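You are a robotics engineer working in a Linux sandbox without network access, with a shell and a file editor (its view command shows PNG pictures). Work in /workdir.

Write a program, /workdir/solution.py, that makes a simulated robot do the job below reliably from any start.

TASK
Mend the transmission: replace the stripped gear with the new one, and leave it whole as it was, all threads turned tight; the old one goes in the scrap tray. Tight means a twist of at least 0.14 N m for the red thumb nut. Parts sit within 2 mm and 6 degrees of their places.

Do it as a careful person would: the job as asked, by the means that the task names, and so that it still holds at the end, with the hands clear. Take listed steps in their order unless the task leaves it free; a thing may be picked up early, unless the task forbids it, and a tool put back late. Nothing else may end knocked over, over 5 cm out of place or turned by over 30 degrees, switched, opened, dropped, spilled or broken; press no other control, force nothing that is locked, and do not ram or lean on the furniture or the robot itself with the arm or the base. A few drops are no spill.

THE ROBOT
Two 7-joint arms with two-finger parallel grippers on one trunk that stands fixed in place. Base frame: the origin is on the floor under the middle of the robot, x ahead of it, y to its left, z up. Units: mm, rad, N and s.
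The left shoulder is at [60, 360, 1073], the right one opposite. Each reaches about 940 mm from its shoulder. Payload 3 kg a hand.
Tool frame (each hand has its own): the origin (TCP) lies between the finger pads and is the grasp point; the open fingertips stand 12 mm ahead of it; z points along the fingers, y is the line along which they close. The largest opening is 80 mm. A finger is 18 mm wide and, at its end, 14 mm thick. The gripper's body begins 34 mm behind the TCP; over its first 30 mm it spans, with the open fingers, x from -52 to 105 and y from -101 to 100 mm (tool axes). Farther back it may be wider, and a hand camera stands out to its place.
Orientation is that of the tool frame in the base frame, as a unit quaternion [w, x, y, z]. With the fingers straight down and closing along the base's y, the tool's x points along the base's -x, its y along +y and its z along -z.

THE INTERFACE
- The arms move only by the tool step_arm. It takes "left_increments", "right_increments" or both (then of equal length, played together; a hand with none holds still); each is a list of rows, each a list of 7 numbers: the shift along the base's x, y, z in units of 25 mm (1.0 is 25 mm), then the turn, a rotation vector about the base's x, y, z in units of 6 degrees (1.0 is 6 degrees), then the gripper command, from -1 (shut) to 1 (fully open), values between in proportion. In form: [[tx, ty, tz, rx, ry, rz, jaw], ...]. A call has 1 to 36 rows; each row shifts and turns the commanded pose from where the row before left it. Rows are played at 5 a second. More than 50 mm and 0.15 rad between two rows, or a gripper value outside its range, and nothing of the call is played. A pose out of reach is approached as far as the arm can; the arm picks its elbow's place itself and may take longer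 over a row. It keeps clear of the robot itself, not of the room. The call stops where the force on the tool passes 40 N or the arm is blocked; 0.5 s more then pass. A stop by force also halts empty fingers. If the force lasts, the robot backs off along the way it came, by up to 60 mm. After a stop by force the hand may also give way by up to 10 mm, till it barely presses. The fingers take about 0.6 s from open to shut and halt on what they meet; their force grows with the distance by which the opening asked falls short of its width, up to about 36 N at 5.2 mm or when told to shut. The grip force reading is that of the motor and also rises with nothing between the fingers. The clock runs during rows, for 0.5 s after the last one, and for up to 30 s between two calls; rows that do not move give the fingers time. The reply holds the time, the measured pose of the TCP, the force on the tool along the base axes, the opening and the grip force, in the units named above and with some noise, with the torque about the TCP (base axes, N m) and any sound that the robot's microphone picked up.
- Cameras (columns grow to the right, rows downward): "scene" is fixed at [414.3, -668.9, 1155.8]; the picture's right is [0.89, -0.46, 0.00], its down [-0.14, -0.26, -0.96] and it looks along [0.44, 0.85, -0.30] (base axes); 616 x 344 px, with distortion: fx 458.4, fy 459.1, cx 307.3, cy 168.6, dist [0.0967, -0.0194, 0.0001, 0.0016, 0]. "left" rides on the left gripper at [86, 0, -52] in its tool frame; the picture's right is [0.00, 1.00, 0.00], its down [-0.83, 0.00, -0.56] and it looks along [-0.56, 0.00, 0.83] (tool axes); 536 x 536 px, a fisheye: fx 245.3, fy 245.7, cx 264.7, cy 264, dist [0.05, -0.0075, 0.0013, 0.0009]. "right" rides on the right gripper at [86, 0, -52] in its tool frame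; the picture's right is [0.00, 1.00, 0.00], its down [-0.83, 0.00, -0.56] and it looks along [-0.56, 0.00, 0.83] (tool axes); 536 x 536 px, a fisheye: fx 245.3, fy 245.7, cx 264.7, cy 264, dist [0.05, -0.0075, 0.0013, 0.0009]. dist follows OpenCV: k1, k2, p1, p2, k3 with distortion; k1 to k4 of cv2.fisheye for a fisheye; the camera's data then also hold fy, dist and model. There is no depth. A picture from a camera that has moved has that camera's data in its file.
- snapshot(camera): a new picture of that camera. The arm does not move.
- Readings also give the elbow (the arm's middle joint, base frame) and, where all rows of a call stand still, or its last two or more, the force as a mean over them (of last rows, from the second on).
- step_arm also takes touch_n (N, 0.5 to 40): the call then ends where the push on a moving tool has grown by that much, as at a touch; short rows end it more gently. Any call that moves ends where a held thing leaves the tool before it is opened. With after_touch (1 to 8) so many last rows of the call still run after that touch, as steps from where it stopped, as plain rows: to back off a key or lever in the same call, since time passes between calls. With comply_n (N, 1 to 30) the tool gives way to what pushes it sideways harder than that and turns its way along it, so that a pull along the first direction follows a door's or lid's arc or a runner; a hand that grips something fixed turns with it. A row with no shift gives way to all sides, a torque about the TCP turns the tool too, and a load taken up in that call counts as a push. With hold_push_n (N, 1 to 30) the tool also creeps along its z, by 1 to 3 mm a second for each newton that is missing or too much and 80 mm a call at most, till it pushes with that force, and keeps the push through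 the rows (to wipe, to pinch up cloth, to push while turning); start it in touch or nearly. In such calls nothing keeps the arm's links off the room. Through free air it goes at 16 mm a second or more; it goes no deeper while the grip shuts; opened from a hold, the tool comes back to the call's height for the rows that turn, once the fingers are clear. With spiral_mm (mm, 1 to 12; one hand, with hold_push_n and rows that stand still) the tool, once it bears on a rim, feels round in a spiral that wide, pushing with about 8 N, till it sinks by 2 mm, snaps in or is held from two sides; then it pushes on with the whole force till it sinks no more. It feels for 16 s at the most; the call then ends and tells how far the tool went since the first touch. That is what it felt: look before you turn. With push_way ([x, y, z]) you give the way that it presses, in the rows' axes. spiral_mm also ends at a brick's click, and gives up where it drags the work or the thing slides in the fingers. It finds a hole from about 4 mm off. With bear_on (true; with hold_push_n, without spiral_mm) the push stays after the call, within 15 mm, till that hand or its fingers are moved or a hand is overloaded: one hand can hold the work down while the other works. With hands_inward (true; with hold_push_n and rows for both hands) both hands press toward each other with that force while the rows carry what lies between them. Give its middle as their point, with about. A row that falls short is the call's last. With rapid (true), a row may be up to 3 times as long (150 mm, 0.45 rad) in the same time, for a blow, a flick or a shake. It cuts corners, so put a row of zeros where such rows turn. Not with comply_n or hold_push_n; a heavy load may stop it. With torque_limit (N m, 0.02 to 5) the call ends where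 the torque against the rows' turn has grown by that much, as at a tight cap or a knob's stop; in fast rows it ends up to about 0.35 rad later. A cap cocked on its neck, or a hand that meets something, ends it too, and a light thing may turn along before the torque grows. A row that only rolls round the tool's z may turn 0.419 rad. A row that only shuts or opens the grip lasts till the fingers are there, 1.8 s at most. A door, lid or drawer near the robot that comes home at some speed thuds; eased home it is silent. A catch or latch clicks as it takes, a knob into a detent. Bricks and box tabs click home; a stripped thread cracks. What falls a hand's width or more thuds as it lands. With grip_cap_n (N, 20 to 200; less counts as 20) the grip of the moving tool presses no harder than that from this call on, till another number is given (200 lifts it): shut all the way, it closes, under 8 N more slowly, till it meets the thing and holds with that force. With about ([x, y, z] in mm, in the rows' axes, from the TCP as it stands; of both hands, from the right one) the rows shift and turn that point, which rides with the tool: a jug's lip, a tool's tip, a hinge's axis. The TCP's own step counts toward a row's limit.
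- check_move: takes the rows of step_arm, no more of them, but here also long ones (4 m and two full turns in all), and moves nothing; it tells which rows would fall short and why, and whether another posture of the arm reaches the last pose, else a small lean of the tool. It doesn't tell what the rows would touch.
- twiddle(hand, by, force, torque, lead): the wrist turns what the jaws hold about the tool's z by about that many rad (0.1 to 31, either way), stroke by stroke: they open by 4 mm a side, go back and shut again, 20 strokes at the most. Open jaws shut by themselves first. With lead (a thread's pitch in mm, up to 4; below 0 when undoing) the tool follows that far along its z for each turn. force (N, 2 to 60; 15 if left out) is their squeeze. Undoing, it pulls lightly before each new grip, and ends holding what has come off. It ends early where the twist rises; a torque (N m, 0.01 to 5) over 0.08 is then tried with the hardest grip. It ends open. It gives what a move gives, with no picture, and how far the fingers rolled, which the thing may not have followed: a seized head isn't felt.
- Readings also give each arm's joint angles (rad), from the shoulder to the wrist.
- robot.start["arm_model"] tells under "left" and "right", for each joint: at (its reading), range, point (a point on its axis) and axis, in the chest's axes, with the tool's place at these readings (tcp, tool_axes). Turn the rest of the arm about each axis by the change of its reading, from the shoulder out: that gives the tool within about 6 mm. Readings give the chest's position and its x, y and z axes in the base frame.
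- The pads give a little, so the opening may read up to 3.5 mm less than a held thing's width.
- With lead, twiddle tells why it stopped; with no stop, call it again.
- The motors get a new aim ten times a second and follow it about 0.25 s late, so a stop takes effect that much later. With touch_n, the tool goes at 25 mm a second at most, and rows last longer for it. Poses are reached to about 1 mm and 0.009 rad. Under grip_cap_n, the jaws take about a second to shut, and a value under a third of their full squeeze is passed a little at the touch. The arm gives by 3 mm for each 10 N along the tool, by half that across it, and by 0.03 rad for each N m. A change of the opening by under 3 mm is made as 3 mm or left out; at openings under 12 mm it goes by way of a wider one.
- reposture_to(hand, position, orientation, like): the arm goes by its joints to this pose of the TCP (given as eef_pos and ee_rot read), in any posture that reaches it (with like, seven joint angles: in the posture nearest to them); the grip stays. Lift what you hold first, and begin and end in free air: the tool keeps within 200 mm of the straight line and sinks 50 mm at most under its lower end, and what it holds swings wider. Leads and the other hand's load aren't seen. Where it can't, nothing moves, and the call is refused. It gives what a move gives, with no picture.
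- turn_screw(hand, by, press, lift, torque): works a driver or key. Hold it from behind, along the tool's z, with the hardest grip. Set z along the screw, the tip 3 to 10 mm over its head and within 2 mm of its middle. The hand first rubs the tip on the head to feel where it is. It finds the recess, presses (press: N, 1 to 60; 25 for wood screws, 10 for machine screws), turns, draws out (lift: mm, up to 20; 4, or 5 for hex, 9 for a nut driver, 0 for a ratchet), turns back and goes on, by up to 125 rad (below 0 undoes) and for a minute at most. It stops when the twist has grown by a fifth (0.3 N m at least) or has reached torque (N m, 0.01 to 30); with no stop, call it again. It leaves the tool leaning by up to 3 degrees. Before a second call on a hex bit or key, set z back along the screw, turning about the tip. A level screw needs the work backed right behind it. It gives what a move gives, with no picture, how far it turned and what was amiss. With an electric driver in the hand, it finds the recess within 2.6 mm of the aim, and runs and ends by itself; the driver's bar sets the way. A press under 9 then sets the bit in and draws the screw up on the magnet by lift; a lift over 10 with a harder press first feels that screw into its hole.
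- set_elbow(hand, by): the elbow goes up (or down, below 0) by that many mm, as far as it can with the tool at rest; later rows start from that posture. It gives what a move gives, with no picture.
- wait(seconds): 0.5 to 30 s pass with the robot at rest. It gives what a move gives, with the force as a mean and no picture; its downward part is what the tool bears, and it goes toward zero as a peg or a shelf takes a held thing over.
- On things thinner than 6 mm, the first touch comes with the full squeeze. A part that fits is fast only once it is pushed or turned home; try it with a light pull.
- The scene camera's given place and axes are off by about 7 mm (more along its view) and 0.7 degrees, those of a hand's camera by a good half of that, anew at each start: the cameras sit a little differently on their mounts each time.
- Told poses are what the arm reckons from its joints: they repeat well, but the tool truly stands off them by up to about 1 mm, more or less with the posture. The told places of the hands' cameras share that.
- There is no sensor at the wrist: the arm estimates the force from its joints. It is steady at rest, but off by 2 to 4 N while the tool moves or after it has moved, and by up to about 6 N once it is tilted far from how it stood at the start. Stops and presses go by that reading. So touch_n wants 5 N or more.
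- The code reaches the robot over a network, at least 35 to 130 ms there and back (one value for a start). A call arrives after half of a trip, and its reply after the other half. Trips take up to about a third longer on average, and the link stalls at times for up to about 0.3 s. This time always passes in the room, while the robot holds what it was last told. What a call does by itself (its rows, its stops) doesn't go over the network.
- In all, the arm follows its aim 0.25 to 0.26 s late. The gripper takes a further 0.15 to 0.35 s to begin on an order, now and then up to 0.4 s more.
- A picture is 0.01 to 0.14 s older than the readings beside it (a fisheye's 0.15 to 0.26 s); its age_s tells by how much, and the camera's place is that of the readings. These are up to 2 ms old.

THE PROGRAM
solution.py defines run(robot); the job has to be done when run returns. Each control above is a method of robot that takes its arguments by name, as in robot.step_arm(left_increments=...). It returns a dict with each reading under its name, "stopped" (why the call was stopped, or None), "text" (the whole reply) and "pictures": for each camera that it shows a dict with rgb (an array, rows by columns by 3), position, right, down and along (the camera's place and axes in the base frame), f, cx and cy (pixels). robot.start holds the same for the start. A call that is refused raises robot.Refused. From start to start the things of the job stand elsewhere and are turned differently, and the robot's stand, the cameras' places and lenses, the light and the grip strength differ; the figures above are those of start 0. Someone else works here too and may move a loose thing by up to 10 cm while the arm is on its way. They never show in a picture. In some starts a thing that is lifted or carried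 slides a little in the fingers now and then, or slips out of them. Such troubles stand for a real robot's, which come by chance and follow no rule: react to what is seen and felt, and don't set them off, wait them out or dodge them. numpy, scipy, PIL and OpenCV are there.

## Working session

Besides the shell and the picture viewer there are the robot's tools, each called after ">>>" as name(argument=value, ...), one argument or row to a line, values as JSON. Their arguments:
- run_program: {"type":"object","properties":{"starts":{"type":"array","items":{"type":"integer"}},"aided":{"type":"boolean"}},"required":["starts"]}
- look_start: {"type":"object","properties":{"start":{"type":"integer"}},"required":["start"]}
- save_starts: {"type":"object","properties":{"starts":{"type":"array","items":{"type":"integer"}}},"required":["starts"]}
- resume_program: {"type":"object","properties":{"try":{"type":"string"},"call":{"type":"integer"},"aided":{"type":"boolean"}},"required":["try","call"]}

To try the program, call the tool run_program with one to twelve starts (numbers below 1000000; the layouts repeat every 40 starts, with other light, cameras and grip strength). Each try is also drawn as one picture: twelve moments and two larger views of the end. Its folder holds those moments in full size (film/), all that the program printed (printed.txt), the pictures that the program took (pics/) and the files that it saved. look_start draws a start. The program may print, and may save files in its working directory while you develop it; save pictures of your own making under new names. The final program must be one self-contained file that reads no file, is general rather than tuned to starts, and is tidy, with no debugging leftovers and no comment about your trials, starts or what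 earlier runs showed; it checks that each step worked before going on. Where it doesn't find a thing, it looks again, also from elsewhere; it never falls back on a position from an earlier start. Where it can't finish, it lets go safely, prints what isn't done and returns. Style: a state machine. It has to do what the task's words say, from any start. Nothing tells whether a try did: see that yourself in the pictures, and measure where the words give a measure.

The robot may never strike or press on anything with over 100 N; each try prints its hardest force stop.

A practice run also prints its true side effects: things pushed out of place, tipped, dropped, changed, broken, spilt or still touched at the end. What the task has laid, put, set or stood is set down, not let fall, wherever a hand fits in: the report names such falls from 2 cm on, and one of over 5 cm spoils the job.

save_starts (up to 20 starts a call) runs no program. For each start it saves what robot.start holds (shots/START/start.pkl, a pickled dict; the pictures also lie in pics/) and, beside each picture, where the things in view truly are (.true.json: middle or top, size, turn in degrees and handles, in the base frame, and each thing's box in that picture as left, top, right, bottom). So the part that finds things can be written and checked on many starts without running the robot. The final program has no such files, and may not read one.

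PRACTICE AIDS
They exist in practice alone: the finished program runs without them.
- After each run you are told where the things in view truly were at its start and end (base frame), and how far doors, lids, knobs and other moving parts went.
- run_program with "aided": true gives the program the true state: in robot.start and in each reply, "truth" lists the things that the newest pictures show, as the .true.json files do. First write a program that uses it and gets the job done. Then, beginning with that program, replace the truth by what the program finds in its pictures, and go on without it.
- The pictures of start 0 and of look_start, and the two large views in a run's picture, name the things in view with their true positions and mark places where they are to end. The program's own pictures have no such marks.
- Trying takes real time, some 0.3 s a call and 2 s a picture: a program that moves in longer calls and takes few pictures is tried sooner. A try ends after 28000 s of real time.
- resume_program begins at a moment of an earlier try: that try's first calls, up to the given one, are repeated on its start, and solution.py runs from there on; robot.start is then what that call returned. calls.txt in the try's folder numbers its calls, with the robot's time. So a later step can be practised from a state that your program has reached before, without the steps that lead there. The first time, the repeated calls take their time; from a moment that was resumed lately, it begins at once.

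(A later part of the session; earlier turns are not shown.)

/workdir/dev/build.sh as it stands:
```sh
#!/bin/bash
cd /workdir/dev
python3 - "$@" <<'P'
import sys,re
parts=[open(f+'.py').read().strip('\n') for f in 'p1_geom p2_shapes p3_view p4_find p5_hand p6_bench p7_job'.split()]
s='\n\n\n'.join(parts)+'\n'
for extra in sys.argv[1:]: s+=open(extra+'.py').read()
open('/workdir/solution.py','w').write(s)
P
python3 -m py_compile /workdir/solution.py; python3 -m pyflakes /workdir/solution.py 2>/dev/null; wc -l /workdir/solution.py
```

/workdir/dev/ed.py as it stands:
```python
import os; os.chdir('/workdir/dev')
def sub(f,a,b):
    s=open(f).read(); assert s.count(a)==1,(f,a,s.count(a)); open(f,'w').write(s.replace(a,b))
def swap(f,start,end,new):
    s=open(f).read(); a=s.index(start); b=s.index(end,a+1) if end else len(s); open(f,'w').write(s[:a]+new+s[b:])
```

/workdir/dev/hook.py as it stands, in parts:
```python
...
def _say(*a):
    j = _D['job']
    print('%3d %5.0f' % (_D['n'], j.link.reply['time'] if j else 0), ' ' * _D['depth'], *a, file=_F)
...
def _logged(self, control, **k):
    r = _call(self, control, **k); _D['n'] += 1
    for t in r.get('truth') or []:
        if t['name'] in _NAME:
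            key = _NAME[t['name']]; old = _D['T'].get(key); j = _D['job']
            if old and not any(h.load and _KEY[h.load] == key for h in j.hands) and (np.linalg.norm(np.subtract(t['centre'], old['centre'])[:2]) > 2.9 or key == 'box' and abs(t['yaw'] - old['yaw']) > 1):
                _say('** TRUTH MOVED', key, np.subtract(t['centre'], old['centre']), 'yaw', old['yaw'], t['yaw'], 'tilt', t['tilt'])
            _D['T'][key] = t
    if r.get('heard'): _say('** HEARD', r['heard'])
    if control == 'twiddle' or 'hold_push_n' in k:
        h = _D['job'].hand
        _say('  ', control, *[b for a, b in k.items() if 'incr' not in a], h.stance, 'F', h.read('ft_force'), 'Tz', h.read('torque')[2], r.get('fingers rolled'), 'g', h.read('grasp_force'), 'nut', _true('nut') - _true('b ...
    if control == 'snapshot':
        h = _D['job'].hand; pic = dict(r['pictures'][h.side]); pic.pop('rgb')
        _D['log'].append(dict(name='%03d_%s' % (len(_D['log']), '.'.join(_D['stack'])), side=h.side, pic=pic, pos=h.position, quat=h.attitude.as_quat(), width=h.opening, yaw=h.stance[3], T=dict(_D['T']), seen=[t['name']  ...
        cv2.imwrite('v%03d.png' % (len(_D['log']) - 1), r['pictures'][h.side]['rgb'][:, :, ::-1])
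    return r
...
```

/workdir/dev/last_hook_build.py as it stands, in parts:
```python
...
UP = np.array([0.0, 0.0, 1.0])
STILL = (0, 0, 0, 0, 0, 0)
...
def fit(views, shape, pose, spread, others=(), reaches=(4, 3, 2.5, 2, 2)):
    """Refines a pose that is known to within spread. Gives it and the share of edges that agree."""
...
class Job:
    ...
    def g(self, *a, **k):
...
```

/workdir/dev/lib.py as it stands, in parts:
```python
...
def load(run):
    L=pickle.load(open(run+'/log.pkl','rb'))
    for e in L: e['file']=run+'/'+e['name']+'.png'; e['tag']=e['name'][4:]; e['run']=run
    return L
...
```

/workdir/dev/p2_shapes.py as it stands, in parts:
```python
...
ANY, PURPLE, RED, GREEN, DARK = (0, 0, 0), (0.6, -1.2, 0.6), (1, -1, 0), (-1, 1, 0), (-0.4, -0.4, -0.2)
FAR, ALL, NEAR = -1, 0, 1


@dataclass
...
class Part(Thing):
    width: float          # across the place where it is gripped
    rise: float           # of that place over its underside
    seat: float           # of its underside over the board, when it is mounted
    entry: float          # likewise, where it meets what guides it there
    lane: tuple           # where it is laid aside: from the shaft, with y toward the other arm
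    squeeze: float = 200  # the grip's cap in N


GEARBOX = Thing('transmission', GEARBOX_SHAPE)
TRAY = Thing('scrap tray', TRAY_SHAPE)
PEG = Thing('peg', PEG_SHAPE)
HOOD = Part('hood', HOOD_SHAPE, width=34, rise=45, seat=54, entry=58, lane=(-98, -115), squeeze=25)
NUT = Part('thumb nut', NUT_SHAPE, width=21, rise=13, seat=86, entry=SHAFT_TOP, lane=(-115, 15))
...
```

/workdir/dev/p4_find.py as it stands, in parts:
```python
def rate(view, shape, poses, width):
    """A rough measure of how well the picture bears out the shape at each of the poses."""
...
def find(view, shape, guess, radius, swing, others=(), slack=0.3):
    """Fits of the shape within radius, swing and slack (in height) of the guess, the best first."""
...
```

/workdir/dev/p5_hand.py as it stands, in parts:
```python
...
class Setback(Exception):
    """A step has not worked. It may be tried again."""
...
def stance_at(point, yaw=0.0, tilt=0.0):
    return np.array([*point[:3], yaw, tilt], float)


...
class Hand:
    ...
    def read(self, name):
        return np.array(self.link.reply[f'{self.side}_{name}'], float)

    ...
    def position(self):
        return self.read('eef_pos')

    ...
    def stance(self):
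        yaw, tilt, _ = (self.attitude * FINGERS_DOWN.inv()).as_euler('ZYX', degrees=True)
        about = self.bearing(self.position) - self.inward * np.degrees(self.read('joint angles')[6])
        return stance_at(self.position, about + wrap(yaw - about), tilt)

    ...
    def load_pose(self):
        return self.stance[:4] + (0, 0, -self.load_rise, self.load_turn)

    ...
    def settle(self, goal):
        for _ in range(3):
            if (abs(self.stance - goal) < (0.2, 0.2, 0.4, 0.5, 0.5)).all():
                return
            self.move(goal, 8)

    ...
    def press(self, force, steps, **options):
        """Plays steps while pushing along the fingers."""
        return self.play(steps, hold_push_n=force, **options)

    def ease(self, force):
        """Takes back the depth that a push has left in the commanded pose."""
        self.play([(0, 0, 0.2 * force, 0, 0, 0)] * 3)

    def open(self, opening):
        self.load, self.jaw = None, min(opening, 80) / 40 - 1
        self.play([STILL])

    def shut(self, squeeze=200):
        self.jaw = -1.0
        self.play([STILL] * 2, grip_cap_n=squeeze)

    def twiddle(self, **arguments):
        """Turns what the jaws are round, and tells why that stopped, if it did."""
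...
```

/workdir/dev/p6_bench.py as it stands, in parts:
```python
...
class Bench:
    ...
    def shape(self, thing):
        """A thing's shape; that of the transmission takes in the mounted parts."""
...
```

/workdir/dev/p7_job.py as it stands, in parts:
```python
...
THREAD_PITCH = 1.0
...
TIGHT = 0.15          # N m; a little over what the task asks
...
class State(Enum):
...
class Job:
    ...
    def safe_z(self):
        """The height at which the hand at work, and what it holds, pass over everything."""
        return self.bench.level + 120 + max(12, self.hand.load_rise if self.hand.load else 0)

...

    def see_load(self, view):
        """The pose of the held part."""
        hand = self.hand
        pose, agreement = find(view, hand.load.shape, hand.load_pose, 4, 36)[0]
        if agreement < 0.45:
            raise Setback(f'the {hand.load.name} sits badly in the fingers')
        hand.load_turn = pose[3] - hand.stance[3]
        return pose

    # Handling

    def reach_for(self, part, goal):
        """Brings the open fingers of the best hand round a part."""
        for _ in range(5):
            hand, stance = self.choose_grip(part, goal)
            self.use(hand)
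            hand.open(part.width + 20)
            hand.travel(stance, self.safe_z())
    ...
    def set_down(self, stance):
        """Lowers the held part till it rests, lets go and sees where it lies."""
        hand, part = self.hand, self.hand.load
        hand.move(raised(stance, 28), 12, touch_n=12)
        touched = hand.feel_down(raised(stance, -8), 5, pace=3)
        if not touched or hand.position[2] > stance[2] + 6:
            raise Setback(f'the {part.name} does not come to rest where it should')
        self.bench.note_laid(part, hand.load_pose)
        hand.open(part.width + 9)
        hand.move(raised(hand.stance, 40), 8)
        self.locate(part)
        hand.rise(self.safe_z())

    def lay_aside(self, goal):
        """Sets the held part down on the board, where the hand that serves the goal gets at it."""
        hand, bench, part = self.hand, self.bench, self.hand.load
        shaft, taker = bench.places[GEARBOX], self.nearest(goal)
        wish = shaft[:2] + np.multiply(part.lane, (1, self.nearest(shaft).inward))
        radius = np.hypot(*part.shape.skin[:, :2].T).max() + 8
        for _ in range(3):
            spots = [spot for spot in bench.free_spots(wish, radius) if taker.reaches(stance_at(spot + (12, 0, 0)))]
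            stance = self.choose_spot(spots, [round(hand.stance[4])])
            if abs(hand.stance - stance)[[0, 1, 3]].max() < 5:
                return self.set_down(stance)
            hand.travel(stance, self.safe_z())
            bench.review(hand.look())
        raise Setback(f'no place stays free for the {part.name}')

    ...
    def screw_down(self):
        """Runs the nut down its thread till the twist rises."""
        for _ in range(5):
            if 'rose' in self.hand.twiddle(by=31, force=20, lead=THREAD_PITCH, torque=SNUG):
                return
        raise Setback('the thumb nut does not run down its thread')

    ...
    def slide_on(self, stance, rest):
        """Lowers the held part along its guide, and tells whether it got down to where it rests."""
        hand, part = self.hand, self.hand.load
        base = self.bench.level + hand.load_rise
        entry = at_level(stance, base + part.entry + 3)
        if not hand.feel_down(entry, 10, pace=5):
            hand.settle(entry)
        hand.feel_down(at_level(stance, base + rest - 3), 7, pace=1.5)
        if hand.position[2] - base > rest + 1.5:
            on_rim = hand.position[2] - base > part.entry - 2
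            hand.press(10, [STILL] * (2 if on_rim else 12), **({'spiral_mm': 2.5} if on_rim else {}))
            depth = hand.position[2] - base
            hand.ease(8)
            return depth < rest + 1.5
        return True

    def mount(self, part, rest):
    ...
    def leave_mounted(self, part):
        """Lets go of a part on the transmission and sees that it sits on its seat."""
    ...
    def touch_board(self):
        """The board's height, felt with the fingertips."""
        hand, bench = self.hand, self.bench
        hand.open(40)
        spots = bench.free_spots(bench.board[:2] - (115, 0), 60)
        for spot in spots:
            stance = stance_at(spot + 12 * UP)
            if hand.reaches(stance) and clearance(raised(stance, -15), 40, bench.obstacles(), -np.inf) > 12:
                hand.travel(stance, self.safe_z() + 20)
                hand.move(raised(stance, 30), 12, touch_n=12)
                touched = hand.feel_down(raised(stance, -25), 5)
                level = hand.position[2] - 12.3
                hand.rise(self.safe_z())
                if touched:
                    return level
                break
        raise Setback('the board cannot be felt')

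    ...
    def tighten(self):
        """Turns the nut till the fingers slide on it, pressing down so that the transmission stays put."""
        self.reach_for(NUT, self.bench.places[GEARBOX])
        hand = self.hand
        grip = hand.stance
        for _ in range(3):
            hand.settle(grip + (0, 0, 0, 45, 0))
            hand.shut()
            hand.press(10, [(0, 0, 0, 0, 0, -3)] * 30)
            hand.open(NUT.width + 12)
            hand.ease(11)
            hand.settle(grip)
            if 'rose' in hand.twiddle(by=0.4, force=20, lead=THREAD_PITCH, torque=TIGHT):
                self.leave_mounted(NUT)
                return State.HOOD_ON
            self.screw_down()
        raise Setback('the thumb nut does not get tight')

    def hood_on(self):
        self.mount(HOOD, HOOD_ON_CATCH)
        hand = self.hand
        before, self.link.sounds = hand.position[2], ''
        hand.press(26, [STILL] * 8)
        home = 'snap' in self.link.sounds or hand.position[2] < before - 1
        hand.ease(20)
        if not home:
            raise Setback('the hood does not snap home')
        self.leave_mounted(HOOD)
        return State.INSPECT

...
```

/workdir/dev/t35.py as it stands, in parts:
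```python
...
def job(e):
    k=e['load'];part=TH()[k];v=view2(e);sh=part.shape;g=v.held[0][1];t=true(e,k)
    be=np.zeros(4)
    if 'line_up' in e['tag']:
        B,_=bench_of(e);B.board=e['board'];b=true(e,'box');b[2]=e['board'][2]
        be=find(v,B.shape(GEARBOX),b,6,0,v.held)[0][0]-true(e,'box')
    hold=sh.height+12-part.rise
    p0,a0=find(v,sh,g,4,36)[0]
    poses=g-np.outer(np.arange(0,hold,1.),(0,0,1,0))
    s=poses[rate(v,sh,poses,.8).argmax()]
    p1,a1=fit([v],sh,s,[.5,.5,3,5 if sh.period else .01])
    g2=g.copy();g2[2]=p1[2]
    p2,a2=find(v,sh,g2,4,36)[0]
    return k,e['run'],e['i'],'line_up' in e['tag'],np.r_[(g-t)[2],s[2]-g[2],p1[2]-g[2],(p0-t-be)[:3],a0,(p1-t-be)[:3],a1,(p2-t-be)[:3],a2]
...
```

```bash
cd /workdir; python3 - <<'P'
s=open('dev/t35.py').read()
s=s.replace("""    poses=g-np.outer(np.arange(0,hold,1.),(0,0,1,0))
    s=poses[rate(v,sh,poses,.8).argmax()]
    p1,a1=fit([v],sh,s,[.5,.5,3,5 if sh.period else .01])
    g2=g.copy();g2[2]=p1[2]
""","""    fits=[fit([v],sh,g-(0,0,d,0),[.5,.5,1.5,5 if sh.period else .01]) for d in np.arange(0,hold,2)]
    p1,a1=max(fits,key=lambda f:f[1]+.01*f[0][2]);s=p1
    g2=g.copy()
    if p1[2]<g[2]-1.6: g2[2]=p1[2]
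""")
open('dev/t35.py','w').write(s)
P
export OMP_NUM_THREADS=1 OPENBLAS_NUM_THREADS=1; time python3 dev/t35.py
```

```text
new 55
 mean [-0.56  0.85  0.85  0.16  0.03  0.45  0.86  0.16 -0.19  0.7   0.87  0.17  0.02  0.44  0.86]
 std  [0.73 0.61 0.61 0.45 0.61 0.44 0.06 0.44 0.63 0.45 0.05 0.45 0.58 0.43 0.06]
 min  [-2.1  -1.91 -1.91 -1.03 -1.72 -0.43  0.72 -0.95 -1.8  -0.48  0.77 -1.03 -1.72 -0.43  0.72]
   032_start26 38 [ 2.1  -1.8  -1.8  -0.2   1.94  1.57  0.86  0.23  0.91  0.83  0.82  0.13  1.17  0.99  0.86]
   032_start26 39 [ 2.4  -1.95 -1.95 -0.1   1.66  1.57  0.83  0.37  0.27  0.64  0.81  0.28  0.53  0.79  0.82]
   032_start26 40 [ 1.6  -1.72 -1.72 -0.24  1.22  1.21  0.89  0.2   0.18  0.45  0.83  0.09  0.44  0.62  0.87]
   032_start26 41 [ 2.2  -2.07 -2.07 -0.09  1.35  1.4   0.84  0.76  0.    0.38  0.79  0.55  0.35  0.62  0.82]
   032_start26 42 [ 2.2  -1.78 -1.78  0.32  1.3   1.5   0.84  0.93 -0.16  0.53  0.75  0.64  0.44  0.88  0.81]
   032_start26 43 [ 1.5  -1.91 -1.91 -0.    1.95  1.13  0.86  0.5   0.73  0.29  0.77  0.34  1.34  0.61  0.84]
   032_start26 44 [ 1.3  -1.42 -1.42  0.05  1.21  0.75  0.82  0.35  0.24  0.1   0.82  0.05  1.21  0.75  0.82]
   032_start26 49 [ 2.2  -2.7  -2.7  -0.69  1.63  1.15  0.82  0.17  0.02 -0.08  0.83 -0.05  0.45  0.22  0.91]
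   032_start26 50 [ 2.8  -2.47 -2.47 -1.07  1.74  1.89  0.79 -0.28 -0.17  0.56  0.77 -0.47  0.35  0.88  0.82]
   032_start26 51 [ 1.7  -1.87 -1.87 -0.3   1.74  1.18  0.88  0.11  0.53  0.32  0.85 -0.04  1.03  0.64  0.89]
   032_start26 52 [ 2.7  -1.97 -1.97 -0.18  1.89  1.78  0.81  0.37  0.54  0.82  0.82  0.19  1.03  1.13  0.84]
   032_start26 53 [ 2.3  -2.16 -2.16 -0.12  0.77  1.51  0.9   0.48 -0.48  0.54  0.86  0.3  -0.05  0.83  0.93]
   032_start26 54 [ 2.7  -2.33 -2.33 -0.35  1.13  1.69  0.88  0.39 -0.43  0.55  0.84  0.15  0.12  0.91  0.87]
   032_start26 55 [ 2.4  -2.27 -2.27 -0.52  1.39  1.65  0.89 -0.04 -0.1   0.59  0.82 -0.21  0.51  0.98  0.92]
   032_start26 56 [ 2.5  -2.24 -2.24 -0.52  1.23  1.78  0.84  0.13 -0.66  0.52  0.7  -0.15  0.16  1.01  0.82]
plate 46
 mean [-0.46 -0.55 -0.55  0.53  0.2  -0.76  0.75  0.71  0.18 -0.95  0.75  0.53  0.2  -0.76  0.75]
 std  [0.48 0.52 0.52 0.51 0.41 0.4  0.08 0.63 0.42 0.53 0.08 0.51 0.41 0.4  0.08]
 min  [-1.6  -1.41 -1.41 -0.49 -0.57 -1.5   0.56 -1.11 -0.63 -1.71  0.57 -0.49 -0.57 -1.5   0.56]
   029_start2 35 [-1.3  -1.41 -1.41  0.45 -0.02 -0.94  0.7   1.11  0.01 -1.61  0.74  0.45 -0.02 -0.94  0.7 ]
   029_start31 37 [ 0.2  -1.35 -1.35  0.48 -0.3  -0.89  0.82  0.97 -0.27 -1.34  0.81  0.48 -0.3  -0.89  0.82]
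   029_start6 40 [ 0.3  -1.34 -1.34  0.49 -0.26 -0.09  0.75  1.28 -0.27 -0.81  0.7   0.49 -0.26 -0.09  0.75]
   029_start6 41 [-0.2  -1.39 -1.39  0.22 -0.12 -0.47  0.67  1.43 -0.07 -1.42  0.62  0.22 -0.12 -0.47  0.67]
   032_start17 44 [ 0.2  -1.38 -1.38  0.38  0.93 -0.59  0.7   1.22  0.95 -1.4   0.73  0.38  0.93 -0.59  0.7 ]
nut 47
 mean [-0.59  0.14  0.14  0.21  0.26 -0.62  0.85 -0.22  0.26 -0.38  0.84  0.21  0.26 -0.62  0.85]
 std  [0.54 0.42 0.42 0.6  0.35 0.34 0.06 0.59 0.35 0.41 0.07 0.6  0.35 0.34 0.06]
 min  [-2.1  -0.74 -0.74 -1.12 -0.49 -1.3   0.71 -1.48 -0.49 -1.28  0.69 -1.12 -0.49 -1.3   0.71]
hood 46
 mean [-0.29  0.25  0.25 -0.22 -0.23  0.11  0.79 -0.23 -0.23  0.14  0.79 -0.22 -0.23  0.11  0.79]
 std  [0.44 0.24 0.24 0.44 0.48 0.27 0.07 0.44 0.47 0.28 0.08 0.44 0.48 0.27 0.07]
 min  [-1.3  -0.32 -0.32 -1.28 -1.03 -0.58  0.66 -1.28 -1.02 -0.58  0.59 -1.28 -1.03 -0.58  0.66]
   029_start12 8 [ 9.1  -9.99 -9.99 -1.15  0.19  9.59  0.39 -0.8  -0.69 -0.89  0.6  -0.95 -0.5  -0.71  0.56]
   032_start19 53 [ 7.7  -8.08 -8.08 -5.25 -2.26  8.17  0.44  0.48 -0.63  0.24  0.85  0.55 -0.6   0.17  0.85]
   032_start19 54 [ 7.6  -8.04 -8.04 -1.59 -0.78  8.11  0.45 -0.57  0.11 -0.44  0.85 -0.51  0.14 -0.49  0.87]
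   032_start20 8 [ 17.5  -16.54 -16.54  -2.79  -2.75  17.23   0.4    0.19   0.01   0.96   0.67   0.21   0.09   0.95   0.68]
real	1m46.816s
user	3m19.196s
sys	0m1.242s
```

```bash
cd /workdir/dev; python3 - <<'P'
from ed import *
sub('p2_shapes.py',"""    squeeze: float = 200  # the grip's cap in N
""","""    squeeze: float = 200  # the grip's cap in N

    @property
    def overlap(self):
        \"\"\"How far the fingertips reach down its side, which is how far it can slide in them.\"\"\"
        return self.shape.height - self.rise + FINGERTIP
""")
sub('p2_shapes.py',"FAR, ALL, NEAR = -1, 0, 1\n","FAR, ALL, NEAR = -1, 0, 1\nFINGERTIP = 12.3  # ahead of the TCP\n")
sub('p7_job.py',"hand.position[2] - 12.3","hand.position[2] - FINGERTIP")
sub('p7_job.py',"stance_at(spot + 12 * UP)","stance_at(spot + FINGERTIP * UP)")
swap('p7_job.py','    def see_load(','    # Handling','''    def see_load(self, view):
        """The pose of the held part, which may have slid down in the fingers."""
        hand, part = self.hand, self.hand.load
        fits = [fit([view], part.shape, hand.load_pose - (0, 0, slide, 0), [0.5, 0.5, 1.5, 5])
                for slide in np.arange(0, part.overlap, 2)]
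        slide = hand.load_pose[2] - max(fits, key=lambda f: f[1] + 0.01 * f[0][2])[0][2]
        if slide > 1.6:
            hand.load_rise += slide
        pose, agreement = find(view, part.shape, hand.load_pose, 4, 36)[0]
        if agreement < 0.45 or hand.load_rise > part.rise + 0.55 * part.overlap:
            raise Setback(f'the {part.name} sits badly in the fingers')
        hand.load_turn = pose[3] - hand.stance[3]
        return pose

''')
sub('p7_job.py',"return self.bench.level + 120 + max(12, self.hand.load_rise if self.hand.load else 0)",
"""load = self.hand.load
        return self.bench.level + 118 + (load.shape.height + FINGERTIP if load else 14)""")
sub('p7_job.py',"""        if not touched or hand.position[2] > stance[2] + 6:""","""        if not touched or hand.position[2] > stance[2] + part.overlap + 2:""")
sub('p7_job.py',"""        if hand.position[2] - base > rest + 1.5:
            on_rim = hand.position[2] - base > part.entry - 2
            hand.press(10, [STILL] * (2 if on_rim else 12), **({'spiral_mm': 2.5} if on_rim else {}))
            depth = hand.position[2] - base
            hand.ease(8)
            return depth < rest + 1.5
        return True
""","""        height = hand.position[2] - base
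        if height > rest + 1.5:
            on_rim = height > part.entry - 2
            hand.press(10, [STILL] * (2 if on_rim else 12), **({'spiral_mm': 2.5} if on_rim else {}))
            height = hand.position[2] - base
            hand.ease(8)
        return height < rest + np.clip((part.entry - rest) / 2, 1.5, 4)
""")
swap('p7_job.py',"        for _ in range(3):\n            hand.settle(grip + (0, 0, 0, 45, 0))","    def hood_on(","""        for _ in range(2):
            hand.settle(grip + (0, 0, 0, 45, 0))
            hand.shut()
            if abs(hand.opening - NUT.width) > 2.5:
                raise Setback('the fingers have missed the thumb nut')
            hand.press(10, [(0, 0, 0, 0, 0, -3)] * 30)
            hand.open(NUT.width + 12)
            hand.ease(11)
            hand.settle(grip)
            if 'rose' in hand.twiddle(by=0.4, force=20, lead=THREAD_PITCH, torque=TIGHT):
                break
            self.screw_down()
        self.leave_mounted(NUT)
        return State.HOOD_ON

""")
sub('hook.py',"    if r.get('heard'): _say(","    if r.get('stopped') and 'changed by as much' not in r['stopped'] and control != 'twiddle': _say('** STOP', control, r['stopped'][:160])\n    if r.get('heard'): _say(")
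P
grep -n "nut \[" ../runs/0{29,32}_*/log.txt | grep "twiddle.* 31 .*rose\|step_arm 10 \[" | awk -F'nut \\[' '{split($1,a,":"); n=split($2,b,/[ \]]+/); printf "%s %s %s\n",a[1],(index($1,"twiddle")?"snug":"stroke"),$2}' | sed 's/\].*//' | awk '{k=$1; v[k]=v[k]" "$2":"$NF} END{for(k in v) print k,v[k]}' | sort
```

```text
../runs/029_start1/log.txt  snug:-106. stroke:-167.
../runs/029_start10/log.txt  snug:-90. stroke:-156. snug:-157. stroke:-166.
../runs/029_start11/log.txt  snug:-93. stroke:-165.
../runs/029_start12/log.txt  snug:-71. stroke:-140.
../runs/029_start14/log.txt  snug:-109. stroke:-173.
../runs/029_start2/log.txt  snug:-90. stroke:-158. snug:-158. stroke:-162.
../runs/029_start31/log.txt  snug:-26. stroke:-84.
../runs/029_start5/log.txt  snug:-111. stroke:-168.
../runs/029_start6/log.txt  stroke:-98. snug:-129. stroke:-175.
../runs/029_start8/log.txt  snug:-87. stroke:-149. snug:-148. stroke:-152. snug:-152. stroke:-157. snug:-157. stroke:-159.
../runs/029_start9/log.txt  snug:-102. stroke:-155. snug:-155. stroke:-160. snug:-160. stroke:-168.
../runs/032_start0/log.txt  snug:-53. stroke:-90.
../runs/032_start12/log.txt  snug:-117. stroke:-174.
../runs/032_start15/log.txt  snug:-46. stroke:-94. snug:-94. stroke:-106. snug:-107. stroke:-109.
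../runs/032_start16/log.txt  snug:-99. stroke:-149.
../runs/032_start17/log.txt  stroke:-98. snug:-122. stroke:-172.
../runs/032_start18/log.txt  snug:-91. stroke:-157. snug:-157. stroke:-161. snug:-160. stroke:-164.
../runs/032_start19/log.txt  snug:-96. stroke:-147.
../runs/032_start20/log.txt  snug:-89. stroke:-152.
../runs/032_start25/log.txt  snug:-105. stroke:-169.
../runs/032_start26/log.txt  stroke:-106. stroke:-106. stroke:-106. stroke:-104. stroke:-104. snug:-107. stroke:-170.
../runs/032_start3/log.txt  snug:-29. stroke:-92.
../runs/032_start30/log.txt  snug:-91. stroke:-152.
```

```bash
cd /workdir/dev; python3 - <<'P'
from ed import *
sub('p7_job.py',"""load = self.hand.load
        return self.bench.level + 118 + (load.shape.height + FINGERTIP if load else 14)""","return self.bench.level + 123 + max(12, self.hand.load_rise if self.hand.load else 0)")
sub('p7_job.py',"""        \"\"\"Turns the nut till the fingers slide on it, pressing down so that the transmission stays put.\"\"\"
""","""        \"\"\"Turns the snug nut till the fingers slide on it, pressing down so that the transmission stays put.

        The wrist then tries the twist. If that isn't felt, the nut gets a second stroke from snug.
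        \"\"\"
""")
P
./build.sh hook
```

```text
1411 /workdir/solution.py
```

>>> run_program(
  starts=[19,20,26,41,47,53,54,62,63,67,71,73],
  aided=true,
)

```text
start 19: the program ran to its end; ended at 1130 s after 330 calls; force stops 0; side effects: spur unit was pushed out of place; picture: runs/033_start19/film.png
truly, at the start (base frame, mm): new gear middle [750.0, -230.0, 759.0], turned -90.0 degrees; pressure plate middle [735.0, -50.0, 828.0], turned -90.0 degrees; red thumb nut middle [735.0, -50.0, 841.0], turned -90.0 degrees; clear gear hood middle [735.0, -60.0, 828.0], turned -90.0 degrees; stripped gear middle [735.0, -50.0, 818.0], turned -90.0 degrees; spur scrap top [750.0, 145.0, 752.0], turned -90.0 degrees; scrap tray middle [750.0, 145.0, 760.0], turned -90.0 degrees; transmission middle [735.0, -48.0, 797.0], turned -90.0 degrees
truly, at the end (base frame, mm): new gear middle [750.0, -230.0, 759.0], turned -90.0 degrees; pressure plate middle [638.0, -164.0, 828.0], turned -90.0 degrees; red thumb nut middle [638.0, -164.0, 841.0], turned -90.0 degrees; clear gear hood middle [638.0, -174.0, 828.0], turned -90.0 degrees; stripped gear middle [638.0, -164.0, 818.0], turned -90.0 degrees; spur scrap top [750.0, 145.0, 752.0], turned -90.0 degrees; transmission middle [638.0, -162.0, 797.0], turned -90.0 degrees
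While taking off the hood: the right hand has met something.
While taking off the hood: the hood does not stay where it is seen.
While taking off the hood: the hood does not stay where it is seen.
While taking off the hood: the hood does not stay where it is seen.
While taking off the hood: the hood does not stay where it is seen.
Not done: taking off the hood; taking off the thumb nut; taking off the pressure plate; putting the stripped gear in the scrap tray; fitting the new gear; fitting the pressure plate; screwing on the thumb nut; tightening the thumb nut; fitting the hood; the last check.

start 20: the program ran to its end; ended at 619 s after 291 calls; force stops 0; side effects: none; picture: runs/033_start20/film.png
truly, at the start (base frame, mm): new gear middle [750.0, -230.0, 759.0], turned -90.0 degrees; pressure plate middle [735.0, -50.0, 828.0], turned -90.0 degrees; red thumb nut middle [735.0, -50.0, 841.0], turned -90.0 degrees; clear gear hood middle [735.0, -60.0, 828.0], turned -90.0 degrees; stripped gear middle [735.0, -50.0, 818.0], turned -90.0 degrees; spur scrap top [750.0, 145.0, 752.0], turned -90.0 degrees; scrap tray middle [750.0, 145.0, 760.0], turned -90.0 degrees
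truly, at the end (base frame, mm): new gear middle [735.0, -50.0, 818.0], turned 154.0 degrees; pressure plate middle [735.0, -50.0, 828.0], turned -88.0 degrees; red thumb nut middle [656.0, -110.0, 755.0], turned -150.0 degrees; clear gear hood middle [637.0, -174.0, 774.0], turned -90.0 degrees; stripped gear middle [752.0, 149.0, 756.0], turned -45.0 degrees; spur scrap top [750.0, 145.0, 752.0], turned -90.0 degrees
While taking off the pressure plate: the pressure plate has slipped out of the fingers.
While screwing on the thumb nut: the thumb nut has slipped out of the fingers.
While screwing on the thumb nut: no hand gets at the thumb nut.
While screwing on the thumb nut: no hand gets at the thumb nut.
While screwing on the thumb nut: no hand gets at the thumb nut.
While screwing on the thumb nut: no hand gets at the thumb nut.
Not done: screwing on the thumb nut; tightening the thumb nut; fitting the hood; the last check.

start 26: the program ran to its end; ended at 881 s after 379 calls; force stops 0; side effects: none; picture: runs/033_start26/film.png
truly, at the start (base frame, mm): new gear middle [800.0, -280.0, 759.0], turned -90.0 degrees; pressure plate middle [785.0, -100.0, 828.0], turned -90.0 degrees; red thumb nut middle [785.0, -100.0, 841.0], turned -90.0 degrees; clear gear hood middle [785.0, -110.0, 828.0], turned -90.0 degrees; stripped gear middle [785.0, -100.0, 818.0], turned -90.0 degrees; spur scrap top [800.0, 95.0, 752.0], turned -90.0 degrees; scrap tray middle [800.0, 95.0, 760.0], turned -90.0 degrees
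truly, at the end (base frame, mm): new gear middle [785.0, -101.0, 818.0], turned -92.0 degrees; pressure plate middle [785.0, -101.0, 828.0], turned -94.0 degrees; red thumb nut middle [785.0, -101.0, 841.0], turned 96.0 degrees; clear gear hood middle [785.0, -110.0, 828.0], turned -91.0 degrees; stripped gear middle [799.0, 94.0, 756.0], turned 164.0 degrees; spur scrap top [800.0, 95.0, 752.0], turned -90.0 degrees
The transmission is mended, and the stripped gear is in the scrap tray.

start 41: the program ran to its end; ended at 901 s after 384 calls; force stops 0; side effects: none; picture: runs/033_start41/film.png
truly, at the start (base frame, mm): new gear middle [800.0, -280.0, 759.0], turned -90.0 degrees; pressure plate middle [785.0, -100.0, 828.0], turned -90.0 degrees; red thumb nut middle [785.0, -100.0, 841.0], turned -90.0 degrees; clear gear hood middle [785.0, -110.0, 828.0], turned -90.0 degrees; stripped gear middle [785.0, -100.0, 818.0], turned -90.0 degrees; spur scrap top [800.0, 95.0, 752.0], turned -90.0 degrees; scrap tray middle [800.0, 95.0, 760.0], turned -90.0 degrees; transmission middle [785.0, -98.0, 797.0], turned -90.0 degrees; repair board middle [790.0, -100.0, 753.0], turned -90.0 degrees
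truly, at the end (base frame, mm): new gear middle [785.0, -101.0, 818.0], turned -90.0 degrees; pressure plate middle [785.0, -101.0, 828.0], turned -81.0 degrees; red thumb nut middle [785.0, -101.0, 841.0], turned 95.0 degrees; clear gear hood middle [785.0, -110.0, 828.0], turned -91.0 degrees; stripped gear middle [800.0, 94.0, 756.0], turned 165.0 degrees; spur scrap top [800.0, 95.0, 752.0], turned -90.0 degrees
The transmission is mended, and the stripped gear is in the scrap tray.

start 47: the program ran to its end; ended at 911 s after 406 calls; force stops 0; side effects: none; picture: runs/033_start47/film.png
truly, at the start (base frame, mm): new gear middle [750.0, -330.0, 759.0], turned -90.0 degrees; pressure plate middle [735.0, -150.0, 828.0], turned -90.0 degrees; red thumb nut middle [735.0, -150.0, 841.0], turned -90.0 degrees; clear gear hood middle [735.0, -160.0, 828.0], turned -90.0 degrees; stripped gear middle [735.0, -150.0, 818.0], turned -90.0 degrees; spur scrap top [750.0, 45.0, 752.0], turned -90.0 degrees; scrap tray middle [750.0, 45.0, 760.0], turned -90.0 degrees; transmission middle [735.0, -148.0, 797.0], turned -90.0 degrees; repair board middle [740.0, -150.0, 753.0], turned -90.0 degrees
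truly, at the end (base frame, mm): new gear middle [734.0, -151.0, 818.0], turned 148.0 degrees; pressure plate middle [734.0, -151.0, 828.0], turned -109.0 degrees; red thumb nut middle [734.0, -151.0, 841.0], turned 152.0 degrees; clear gear hood middle [734.0, -160.0, 828.0], turned -92.0 degrees; stripped gear middle [748.0, 45.0, 756.0], turned -45.0 degrees; spur scrap top [750.0, 45.0, 752.0], turned -90.0 degrees; transmission middle [734.0, -149.0, 797.0], turned -91.0 degrees
While taking off the thumb nut: the thumb nut has slipped out of the fingers.
The transmission is mended, and the stripped gear is in the scrap tray.

start 53: the program ran to its end; ended at 881 s after 382 calls; force stops 0; side effects: none; picture: runs/033_start53/film.png
truly, at the start (base frame, mm): new gear middle [800.0, -330.0, 759.0], turned -90.0 degrees; pressure plate middle [785.0, -150.0, 828.0], turned -90.0 degrees; red thumb nut middle [785.0, -150.0, 841.0], turned -90.0 degrees; clear gear hood middle [785.0, -160.0, 828.0], turned -90.0 degrees; stripped gear middle [785.0, -150.0, 818.0], turned -90.0 degrees; spur scrap top [800.0, 45.0, 752.0], turned -90.0 degrees; scrap tray middle [800.0, 45.0, 760.0], turned -90.0 degrees; transmission middle [785.0, -148.0, 797.0], turned -90.0 degrees; repair board middle [790.0, -150.0, 753.0], turned -90.0 degrees
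truly, at the end (base frame, mm): new gear middle [785.0, -151.0, 818.0], turned -92.0 degrees; pressure plate middle [785.0, -151.0, 828.0], turned -76.0 degrees; red thumb nut middle [785.0, -151.0, 841.0], turned 99.0 degrees; clear gear hood middle [785.0, -161.0, 828.0], turned -91.0 degrees; stripped gear middle [783.0, 44.0, 756.0], turned -47.0 degrees; spur scrap top [800.0, 45.0, 752.0], turned -90.0 degrees
The transmission is mended, and the stripped gear is in the scrap tray.

start 54: the program ran to its end; ended at 886 s after 380 calls; force stops 0; side effects: none; picture: runs/033_start54/film.png
truly, at the start (base frame, mm): new gear middle [800.0, -330.0, 759.0], turned -90.0 degrees; pressure plate middle [785.0, -150.0, 828.0], turned -90.0 degrees; red thumb nut middle [785.0, -150.0, 841.0], turned -90.0 degrees; clear gear hood middle [785.0, -160.0, 828.0], turned -90.0 degrees; stripped gear middle [785.0, -150.0, 818.0], turned -90.0 degrees; spur scrap top [800.0, 45.0, 752.0], turned -90.0 degrees; scrap tray middle [800.0, 45.0, 760.0], turned -90.0 degrees; transmission middle [785.0, -148.0, 797.0], turned -90.0 degrees
truly, at the end (base frame, mm): new gear middle [785.0, -150.0, 818.0], turned 148.0 degrees; pressure plate middle [785.0, -150.0, 828.0], turned -94.0 degrees; red thumb nut middle [784.0, -150.0, 841.0], turned 95.0 degrees; clear gear hood middle [784.0, -160.0, 828.0], turned -91.0 degrees; stripped gear middle [785.0, 41.0, 756.0], turned 15.0 degrees; spur scrap top [800.0, 45.0, 752.0], turned -90.0 degrees
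The transmission is mended, and the stripped gear is in the scrap tray.

start 62: the program ran to its end; ended at 869 s after 373 calls; force stops 0; side effects: none; picture: runs/033_start62/film.png
truly, at the start (base frame, mm): new gear middle [750.0, -230.0, 759.0], turned -90.0 degrees; pressure plate middle [735.0, -50.0, 828.0], turned -90.0 degrees; red thumb nut middle [735.0, -50.0, 841.0], turned -90.0 degrees; clear gear hood middle [735.0, -60.0, 828.0], turned -90.0 degrees; stripped gear middle [735.0, -50.0, 818.0], turned -90.0 degrees; spur scrap top [750.0, 145.0, 752.0], turned -90.0 degrees; scrap tray middle [750.0, 145.0, 760.0], turned -90.0 degrees; transmission middle [735.0, -48.0, 797.0], turned -90.0 degrees; repair board middle [740.0, -50.0, 753.0], turned -90.0 degrees
truly, at the end (base frame, mm): new gear middle [734.0, -50.0, 818.0], turned -90.0 degrees; pressure plate middle [735.0, -50.0, 828.0], turned -92.0 degrees; red thumb nut middle [734.0, -50.0, 841.0], turned 106.0 degrees; clear gear hood middle [734.0, -60.0, 828.0], turned -91.0 degrees; stripped gear middle [750.0, 145.0, 756.0], turned -45.0 degrees; spur scrap top [750.0, 145.0, 752.0], turned -90.0 degrees
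The transmission is mended, and the stripped gear is in the scrap tray.

start 63: the program ran to its end; ended at 843 s after 353 calls; force stops 0; side effects: none; picture: runs/033_start63/film.png
truly, at the start (base frame, mm): new gear middle [750.0, -180.0, 759.0], turned -90.0 degrees; pressure plate middle [735.0, 0.0, 828.0], turned -90.0 degrees; red thumb nut middle [735.0, 0.0, 841.0], turned -90.0 degrees; clear gear hood middle [735.0, -10.0, 828.0], turned -90.0 degrees; stripped gear middle [735.0, 0.0, 818.0], turned -90.0 degrees; spur scrap top [750.0, 195.0, 752.0], turned -90.0 degrees; scrap tray middle [750.0, 195.0, 760.0], turned -90.0 degrees; transmission middle [735.0, 2.0, 797.0], turned -90.0 degrees; repair board middle [740.0, 0.0, 753.0], turned -90.0 degrees
truly, at the end (base frame, mm): new gear middle [736.0, -1.0, 818.0], turned 148.0 degrees; pressure plate middle [736.0, -1.0, 828.0], turned -94.0 degrees; red thumb nut middle [736.0, -1.0, 841.0], turned 155.0 degrees; clear gear hood middle [736.0, -10.0, 828.0], turned -92.0 degrees; stripped gear middle [750.0, 195.0, 756.0], turned -48.0 degrees; spur scrap top [750.0, 195.0, 752.0], turned -90.0 degrees
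The transmission is mended, and the stripped gear is in the scrap tray.

start 67: the program ran to its end; ended at 1063 s after 509 calls; force stops 0; side effects: none; picture: runs/033_start67/film.png
truly, at the start (base frame, mm): new gear middle [800.0, -280.0, 759.0], turned -90.0 degrees; pressure plate middle [785.0, -100.0, 828.0], turned -90.0 degrees; red thumb nut middle [785.0, -100.0, 841.0], turned -90.0 degrees; clear gear hood middle [785.0, -110.0, 828.0], turned -90.0 degrees; stripped gear middle [785.0, -100.0, 818.0], turned -90.0 degrees; spur scrap top [800.0, 95.0, 752.0], turned -90.0 degrees; scrap tray middle [800.0, 95.0, 760.0], turned -90.0 degrees; transmission middle [785.0, -98.0, 797.0], turned -90.0 degrees; repair board middle [790.0, -100.0, 753.0], turned -90.0 degrees
truly, at the end (base frame, mm): new gear middle [785.0, -99.0, 818.0], turned -97.0 degrees; pressure plate middle [785.0, -99.0, 828.0], turned -100.0 degrees; red thumb nut middle [785.0, -99.0, 841.0], turned 85.0 degrees; clear gear hood middle [784.0, -109.0, 828.0], turned -97.0 degrees; stripped gear middle [800.0, 94.0, 756.0], turned 166.0 degrees; spur scrap top [800.0, 95.0, 752.0], turned -90.0 degrees
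While fitting the pressure plate: the pressure plate does not stay where it is seen.
While fitting the pressure plate: the pressure plate does not stay where it is seen.
While fitting the pressure plate: the pressure plate does not stay where it is seen.
While fitting the pressure plate: the pressure plate does not stay where it is seen.
The transmission is mended, and the stripped gear is in the scrap tray.

start 71: the program ran to its end; ended at 828 s after 357 calls; force stops 0; side effects: none; picture: runs/033_start71/film.png
truly, at the start (base frame, mm): new gear middle [750.0, -130.0, 759.0], turned -90.0 degrees; pressure plate middle [735.0, 50.0, 828.0], turned -90.0 degrees; red thumb nut middle [735.0, 50.0, 841.0], turned -90.0 degrees; clear gear hood middle [735.0, 40.0, 828.0], turned -90.0 degrees; stripped gear middle [735.0, 50.0, 818.0], turned -90.0 degrees; spur scrap top [750.0, 245.0, 752.0], turned -90.0 degrees; scrap tray middle [750.0, 245.0, 760.0], turned -90.0 degrees; transmission middle [735.0, 52.0, 797.0], turned -90.0 degrees; repair board middle [740.0, 50.0, 753.0], turned -90.0 degrees
truly, at the end (base frame, mm): new gear middle [736.0, 49.0, 818.0], turned -33.0 degrees; pressure plate middle [736.0, 49.0, 828.0], turned -95.0 degrees; red thumb nut middle [736.0, 49.0, 841.0], turned -169.0 degrees; clear gear hood middle [736.0, 40.0, 828.0], turned -92.0 degrees; stripped gear middle [752.0, 248.0, 756.0], turned -45.0 degrees; spur scrap top [750.0, 245.0, 752.0], turned -90.0 degrees
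The transmission is mended, and the stripped gear is in the scrap tray.

start 73: the program ran to its end; ended at 917 s after 419 calls; force stops 0; side effects: none; picture: runs/033_start73/film.png
truly, at the start (base frame, mm): new gear middle [750.0, -280.0, 759.0], turned -90.0 degrees; pressure plate middle [735.0, -100.0, 828.0], turned -90.0 degrees; red thumb nut middle [735.0, -100.0, 841.0], turned -90.0 degrees; clear gear hood middle [735.0, -110.0, 828.0], turned -90.0 degrees; stripped gear middle [735.0, -100.0, 818.0], turned -90.0 degrees; spur scrap top [750.0, 95.0, 752.0], turned -90.0 degrees; transmission middle [735.0, -98.0, 797.0], turned -90.0 degrees; scrap tray middle [750.0, 95.0, 760.0], turned -90.0 degrees; repair board middle [740.0, -100.0, 753.0], turned -90.0 degrees
truly, at the end (base frame, mm): new gear middle [733.0, -101.0, 818.0], turned -92.0 degrees; pressure plate middle [733.0, -101.0, 828.0], turned -76.0 degrees; red thumb nut middle [733.0, -101.0, 841.0], turned -82.0 degrees; clear gear hood middle [733.0, -110.0, 828.0], turned -91.0 degrees; stripped gear middle [749.0, 95.0, 756.0], turned 166.0 degrees; spur scrap top [750.0, 95.0, 752.0], turned -90.0 degrees
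While taking off the thumb nut: the thumb nut has slipped out of the fingers.
While taking off the thumb nut: the thumb nut has slipped out of the fingers.
The transmission is mended, and the stripped gear is in the scrap tray.
```

```bash
cd /workdir/runs; sed -n '/> hood_off/,$p' 033_start19/log.txt | head -30 | cut -c1-220; sed -n '/> hood_off/,/> nut_off/p' 032_start19/log.txt | cut -c1-200; sed -n '/> nut_on/,$p' 033_start20/log.txt | head -30 | cut -c1-220; sed -n '/> plate_on/,/> nut_on/p' 033_start67/log.txt | cut -c1-220
```

```text
 25    58  > hood_off
 25    58   > reach_for hood [734.  -50.  747.8  -0. ]
 30    64     located hood True [734.5 -49.8 801.8   0.2] err [-0.5  0.2 -0.2  0.2] pic 6
 33    67     located hood True [734.4 -49.9 801.8   0.3] err [-0.6  0.1 -0.2  0.3] pic 7
 40    75    at right [733.7 -49.8 846.6   0.1  -0.2] part-tcp [  1.3  -0.2 -44.6]
 40    75   > take_hold hood
 41    77    ** HEARD pop
 42    79    ** HEARD snap
 43    80   > lay_aside [734.4 -49.9 747.8   0.3]
 44    83    ** TRUTH MOVED plate [ -97. -116.    1.] yaw -90.0 -90.0 tilt 0
 44    83    ** TRUTH MOVED nut [ -97. -116.    1.] yaw -90.0 -90.0 tilt 0
 44    83    ** TRUTH MOVED old [ -97. -116.    0.] yaw -90.0 -90.0 tilt 0
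 44    83    ** TRUTH MOVED box [ -97. -116.    0.] yaw -90.0 -90.0 tilt 0
 46    84     search box 130 False [734.4 -49.9 747.8   0.3] pic 8
 46    84     search new 130 False [ 749.5 -230.6  754.8    4.8] pic 8
 46    84    > set_down [ 636.4 -164.9  792.4    0.     0. ]
 47    92     !! SETBACK the right hand has met something | hand [ 637.2 -165.6  846.6    0.2   -0. ] | stopped in row 7 (right hand): the force on the tool changed by as much as was asked; the commanded pose now lies on
 47    92  > recover
 48    94   > lay_aside [734.4 -49.9 747.8   0.3]
 48    94    > set_down [ 636.4 -164.9  792.4    0.     0. ]
 49    98     !! SETBACK the right hand has met something | hand [ 637.3 -165.   846.8    0.3   -0.1] | stopped in row 7 (right hand): the force on the tool changed by as much as was asked; the commanded pose now lies on
 49    98   > let_go
 53   103  > hood_off
 53   103   > reach_for hood [734.4 -49.9 747.8   0.3]
 57   106      search box 130 False [734.4 -49.9 747.8   0.3] pic 9
 57   106      search hood 130 False [ 637.3 -165.   747.8    0.8] pic 9
 57   106      unconfirmed hood pic 9
 57   106      search hood 130 False [ 637.3 -165.   747.8    0.8] pic 9
 57   106      height hood None
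 60   119      unconfirmed hood pic 10
 25    57  > hood_off
 25    57   > reach_for hood [733.7 -49.9 747.6  -0.1]
 30    62     located hood True [734.4 -49.7 801.6   0.3] err [-0.6  0.3 -0.4  0.3] pic 6
 33    65     located hood True [734.4 -49.7 801.6   0.3] err [-0.6  0.3 -0.4  0.3] pic 7
 37    70    at right [734.6 -49.7 846.8   0.    0. ] part-tcp [  0.4  -0.3 -44.8]
 37    70   > take_hold hood
 38    72    ** HEARD pop
 40    75   > lay_aside [734.4 -49.7 747.6   0.3]
 43    78    > set_down [ 636.4 -164.7  793.     0.     0. ]
 50    92      located hood True [ 636.3 -164.1  747.6    0.3] err [-0.7 -0.1 -0.4  0.3] pic 9
 51    94  > nut_off
255   567  > nut_on
255   567   > reach_for nut [735.2 -50.1 846.2]
260   572     located nut True [619.7 -34.9 748.2 129.8] err [-0.3  0.1  0.2 -0. ] pic 40
263   579     located nut True [619.2 -34.8 748.2 129.8] err [-0.8  0.2  0.2  0. ] pic 41
269   585    at right [619.  -34.2 760.4   0.5   0.3] part-tcp [  1.   -0.8 -12.4]
269   585   > take_hold nut
272   590    ** STOP step_arm stopped in row 6 (right hand): the held thing left the tool; the commanded pose is now the measured one
272   590    !! SETBACK the thumb nut has slipped out of the fingers | hand [619.2 -34.7 877.4   0.5   0.3] | stopped in row 6 (right hand): the held thing left the tool; the commanded pose is now the measured one
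272   590  > recover
272   590   > let_go
274   592  > nut_on
274   592   > reach_for nut [735.2 -50.1 846.2]
278   596     located nut True [620.6 -35.1 748.2 129.8] err [-0.4 -0.1  0.2 -0. ] pic 42
279   601    ** TRUTH MOVED nut [ 35. -75.   0.] yaw -160.0 -150.0 tilt 0
281   602      search nut 130 False [620.6 -35.1 748.2 129.8] pic 43
281   602      unconfirmed nut pic 43
281   602      search nut 130 False [620.6 -35.1 748.2 129.8] pic 43
281   602      height nut None
285   608      unconfirmed nut pic 44
285   608      search nut 130 True [ 655.3 -110.3  748.2  129.8] pic 44
285   608     located nut False [ 655.3 -110.3  748.2  129.8] err [-0.7 -0.3  0.2  0. ] pic 44
285   608    !! SETBACK no hand gets at the thumb nut | hand [620.5 -34.7 918.1   0.   -0.1] | None
285   608  > recover
286   611  > nut_on
286   611   > reach_for nut [735.2 -50.1 846.2]
286   611    !! SETBACK no hand gets at the thumb nut | hand [620.5 -34.7 918.1   0.   -0.1] | None
286   611  > recover
287   612  > nut_on
287   612   > reach_for nut [735.2 -50.1 846.2]
287   612    !! SETBACK no hand gets at the thumb nut | hand [620.5 -34.7 918.1   0.   -0.1] | None
250   553  > plate_on
250   553   > reach_for plate [785.5 -98.5 847.1]
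254   559     located plate True [670.9 -22.2 749.1 -44.5] err [ 0.9  0.8  1.1 -0. ] pic 42
258   564     located plate True [671.4 -21.4 749.1 -44.5] err [1.4 1.6 1.1 0. ] pic 43
262   568     located plate True [670.8 -22.1 749.1 -44.5] err [ 0.8  0.9  1.1 -0. ] pic 44
266   572     located plate True [671.3 -21.2 749.1 -44.5] err [ 1.3  1.8  1.1 -0. ] pic 45
270   577     located plate True [670.7 -21.8 749.1 -44.5] err [ 0.7  1.2  1.1 -0. ] pic 46
270   577    !! SETBACK the pressure plate does not stay where it is seen | hand [671.  -21.6 884.4  -0.    0.1] | None
270   577  > recover
271   578  > plate_on
271   578   > reach_for plate [785.5 -98.5 847.1]
275   582     located plate True [671.4 -21.4 749.1 -44.5] err [ 1.4  1.6  1.1 -0. ] pic 47
279   587     located plate True [670.7 -22.  749.1 -44.5] err [0.7 1.  1.1 0. ] pic 48
283   591     located plate True [671.2 -21.2 749.1 -44.5] err [ 1.2  1.8  1.1 -0. ] pic 49
287   595     located plate True [670.5 -22.  749.1 -44.5] err [ 0.5  1.   1.1 -0. ] pic 50
291   600     located plate True [671.2 -21.4 749.1 -44.5] err [1.2 1.6 1.1 0. ] pic 51
291   600    !! SETBACK the pressure plate does not stay where it is seen | hand [669.6 -21.7 884.2 -45.    0. ] | None
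291   600  > recover
292   601  > plate_on
292   601   > reach_for plate [785.5 -98.5 847.1]
296   606     located plate True [670.9 -21.9 749.1 -44.5] err [0.9 1.1 1.1 0. ] pic 52
300   610     located plate True [671.4 -21.1 749.1 -44.5] err [1.4 1.9 1.1 0. ] pic 53
304   614     located plate True [670.7 -21.9 749.1 -44.5] err [0.7 1.1 1.1 0. ] pic 54
308   619     located plate True [671.4 -21.1 749.1 -44.5] err [ 1.4  1.9  1.1 -0. ] pic 55
312   623     located plate True [670.8 -21.9 749.1 -44.5] err [ 0.8  1.1  1.1 -0. ] pic 56
312   623    !! SETBACK the pressure plate does not stay where it is seen | hand [671.4 -21.2 884.5  -0.3   0.1] | None
312   623  > recover
313   625  > plate_on
313   625   > reach_for plate [785.5 -98.5 847.1]
317   629     located plate True [671.5 -21.2 749.1 -44.5] err [ 1.5  1.8  1.1 -0. ] pic 57
321   633     located plate True [670.6 -22.1 749.1 -44.5] err [ 0.6  0.9  1.1 -0. ] pic 58
325   638     located plate True [671.3 -21.3 749.1 -44.5] err [1.3 1.7 1.1 0. ] pic 59
329   642     located plate True [670.9 -22.3 749.1 -44.5] err [ 0.9  0.7  1.1 -0. ] pic 60
333   646     located plate True [671.2 -21.3 749.1 -44.5] err [ 1.2  1.7  1.1 -0. ] pic 61
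333   646    !! SETBACK the pressure plate does not stay where it is seen | hand [670.8 -21.7 884.5 -44.8   0.1] | None
333   646  > recover
334   648  > plate_on
334   648   > reach_for plate [785.5 -98.5 847.1]
338   652     located plate True [670.7 -22.3 749.1 -44.5] err [ 0.7  0.7  1.1 -0. ] pic 62
342   657     located plate True [671.5 -21.6 749.1 -44.5] err [1.5 1.4 1.1 0. ] pic 63
345   663     located plate True [671.8 -21.8 749.1 -44.5] err [1.8 1.2 1.1 0. ] pic 64
352   670    at right [672.1 -22.4 765.7 -45.    0.6] part-tcp [ -2.1  -0.6 -17.7]
352   670   > take_hold plate
355   675   > line_up 0
358   678     located box True [786.  -98.8 749.1   0.5] err [1.  1.2 1.1 0.5] pic 65
358   678     load plate [-0.1 -0.1] [  0.1   1.3 -17.    0.5] rel err [ 0.5 -0.1 -0.8 -0.5]
365   685     located box True [785.9 -98.8 749.1   0.5] err [0.9 1.2 1.1 0.5] pic 66
365   685     load plate [0.3 0.2] [ -0.7   1.3 -17.    0.5] rel err [-0.1 -0.1  0.  -0.5]
365   685   > slide_on [ 786.6 -100.   866.5    0.     0. ] 74
370   694    slid True over rest 0.1 shift [-0.3  0.2] F [-2.4 -0.3  3.8]
370   694   > leave_mounted plate
374   698     located box True [786.  -98.7 749.1   0.6] err [1.  1.3 1.1 0.6] pic 67
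374   698     height plate 72.96
374   698  > nut_on
```

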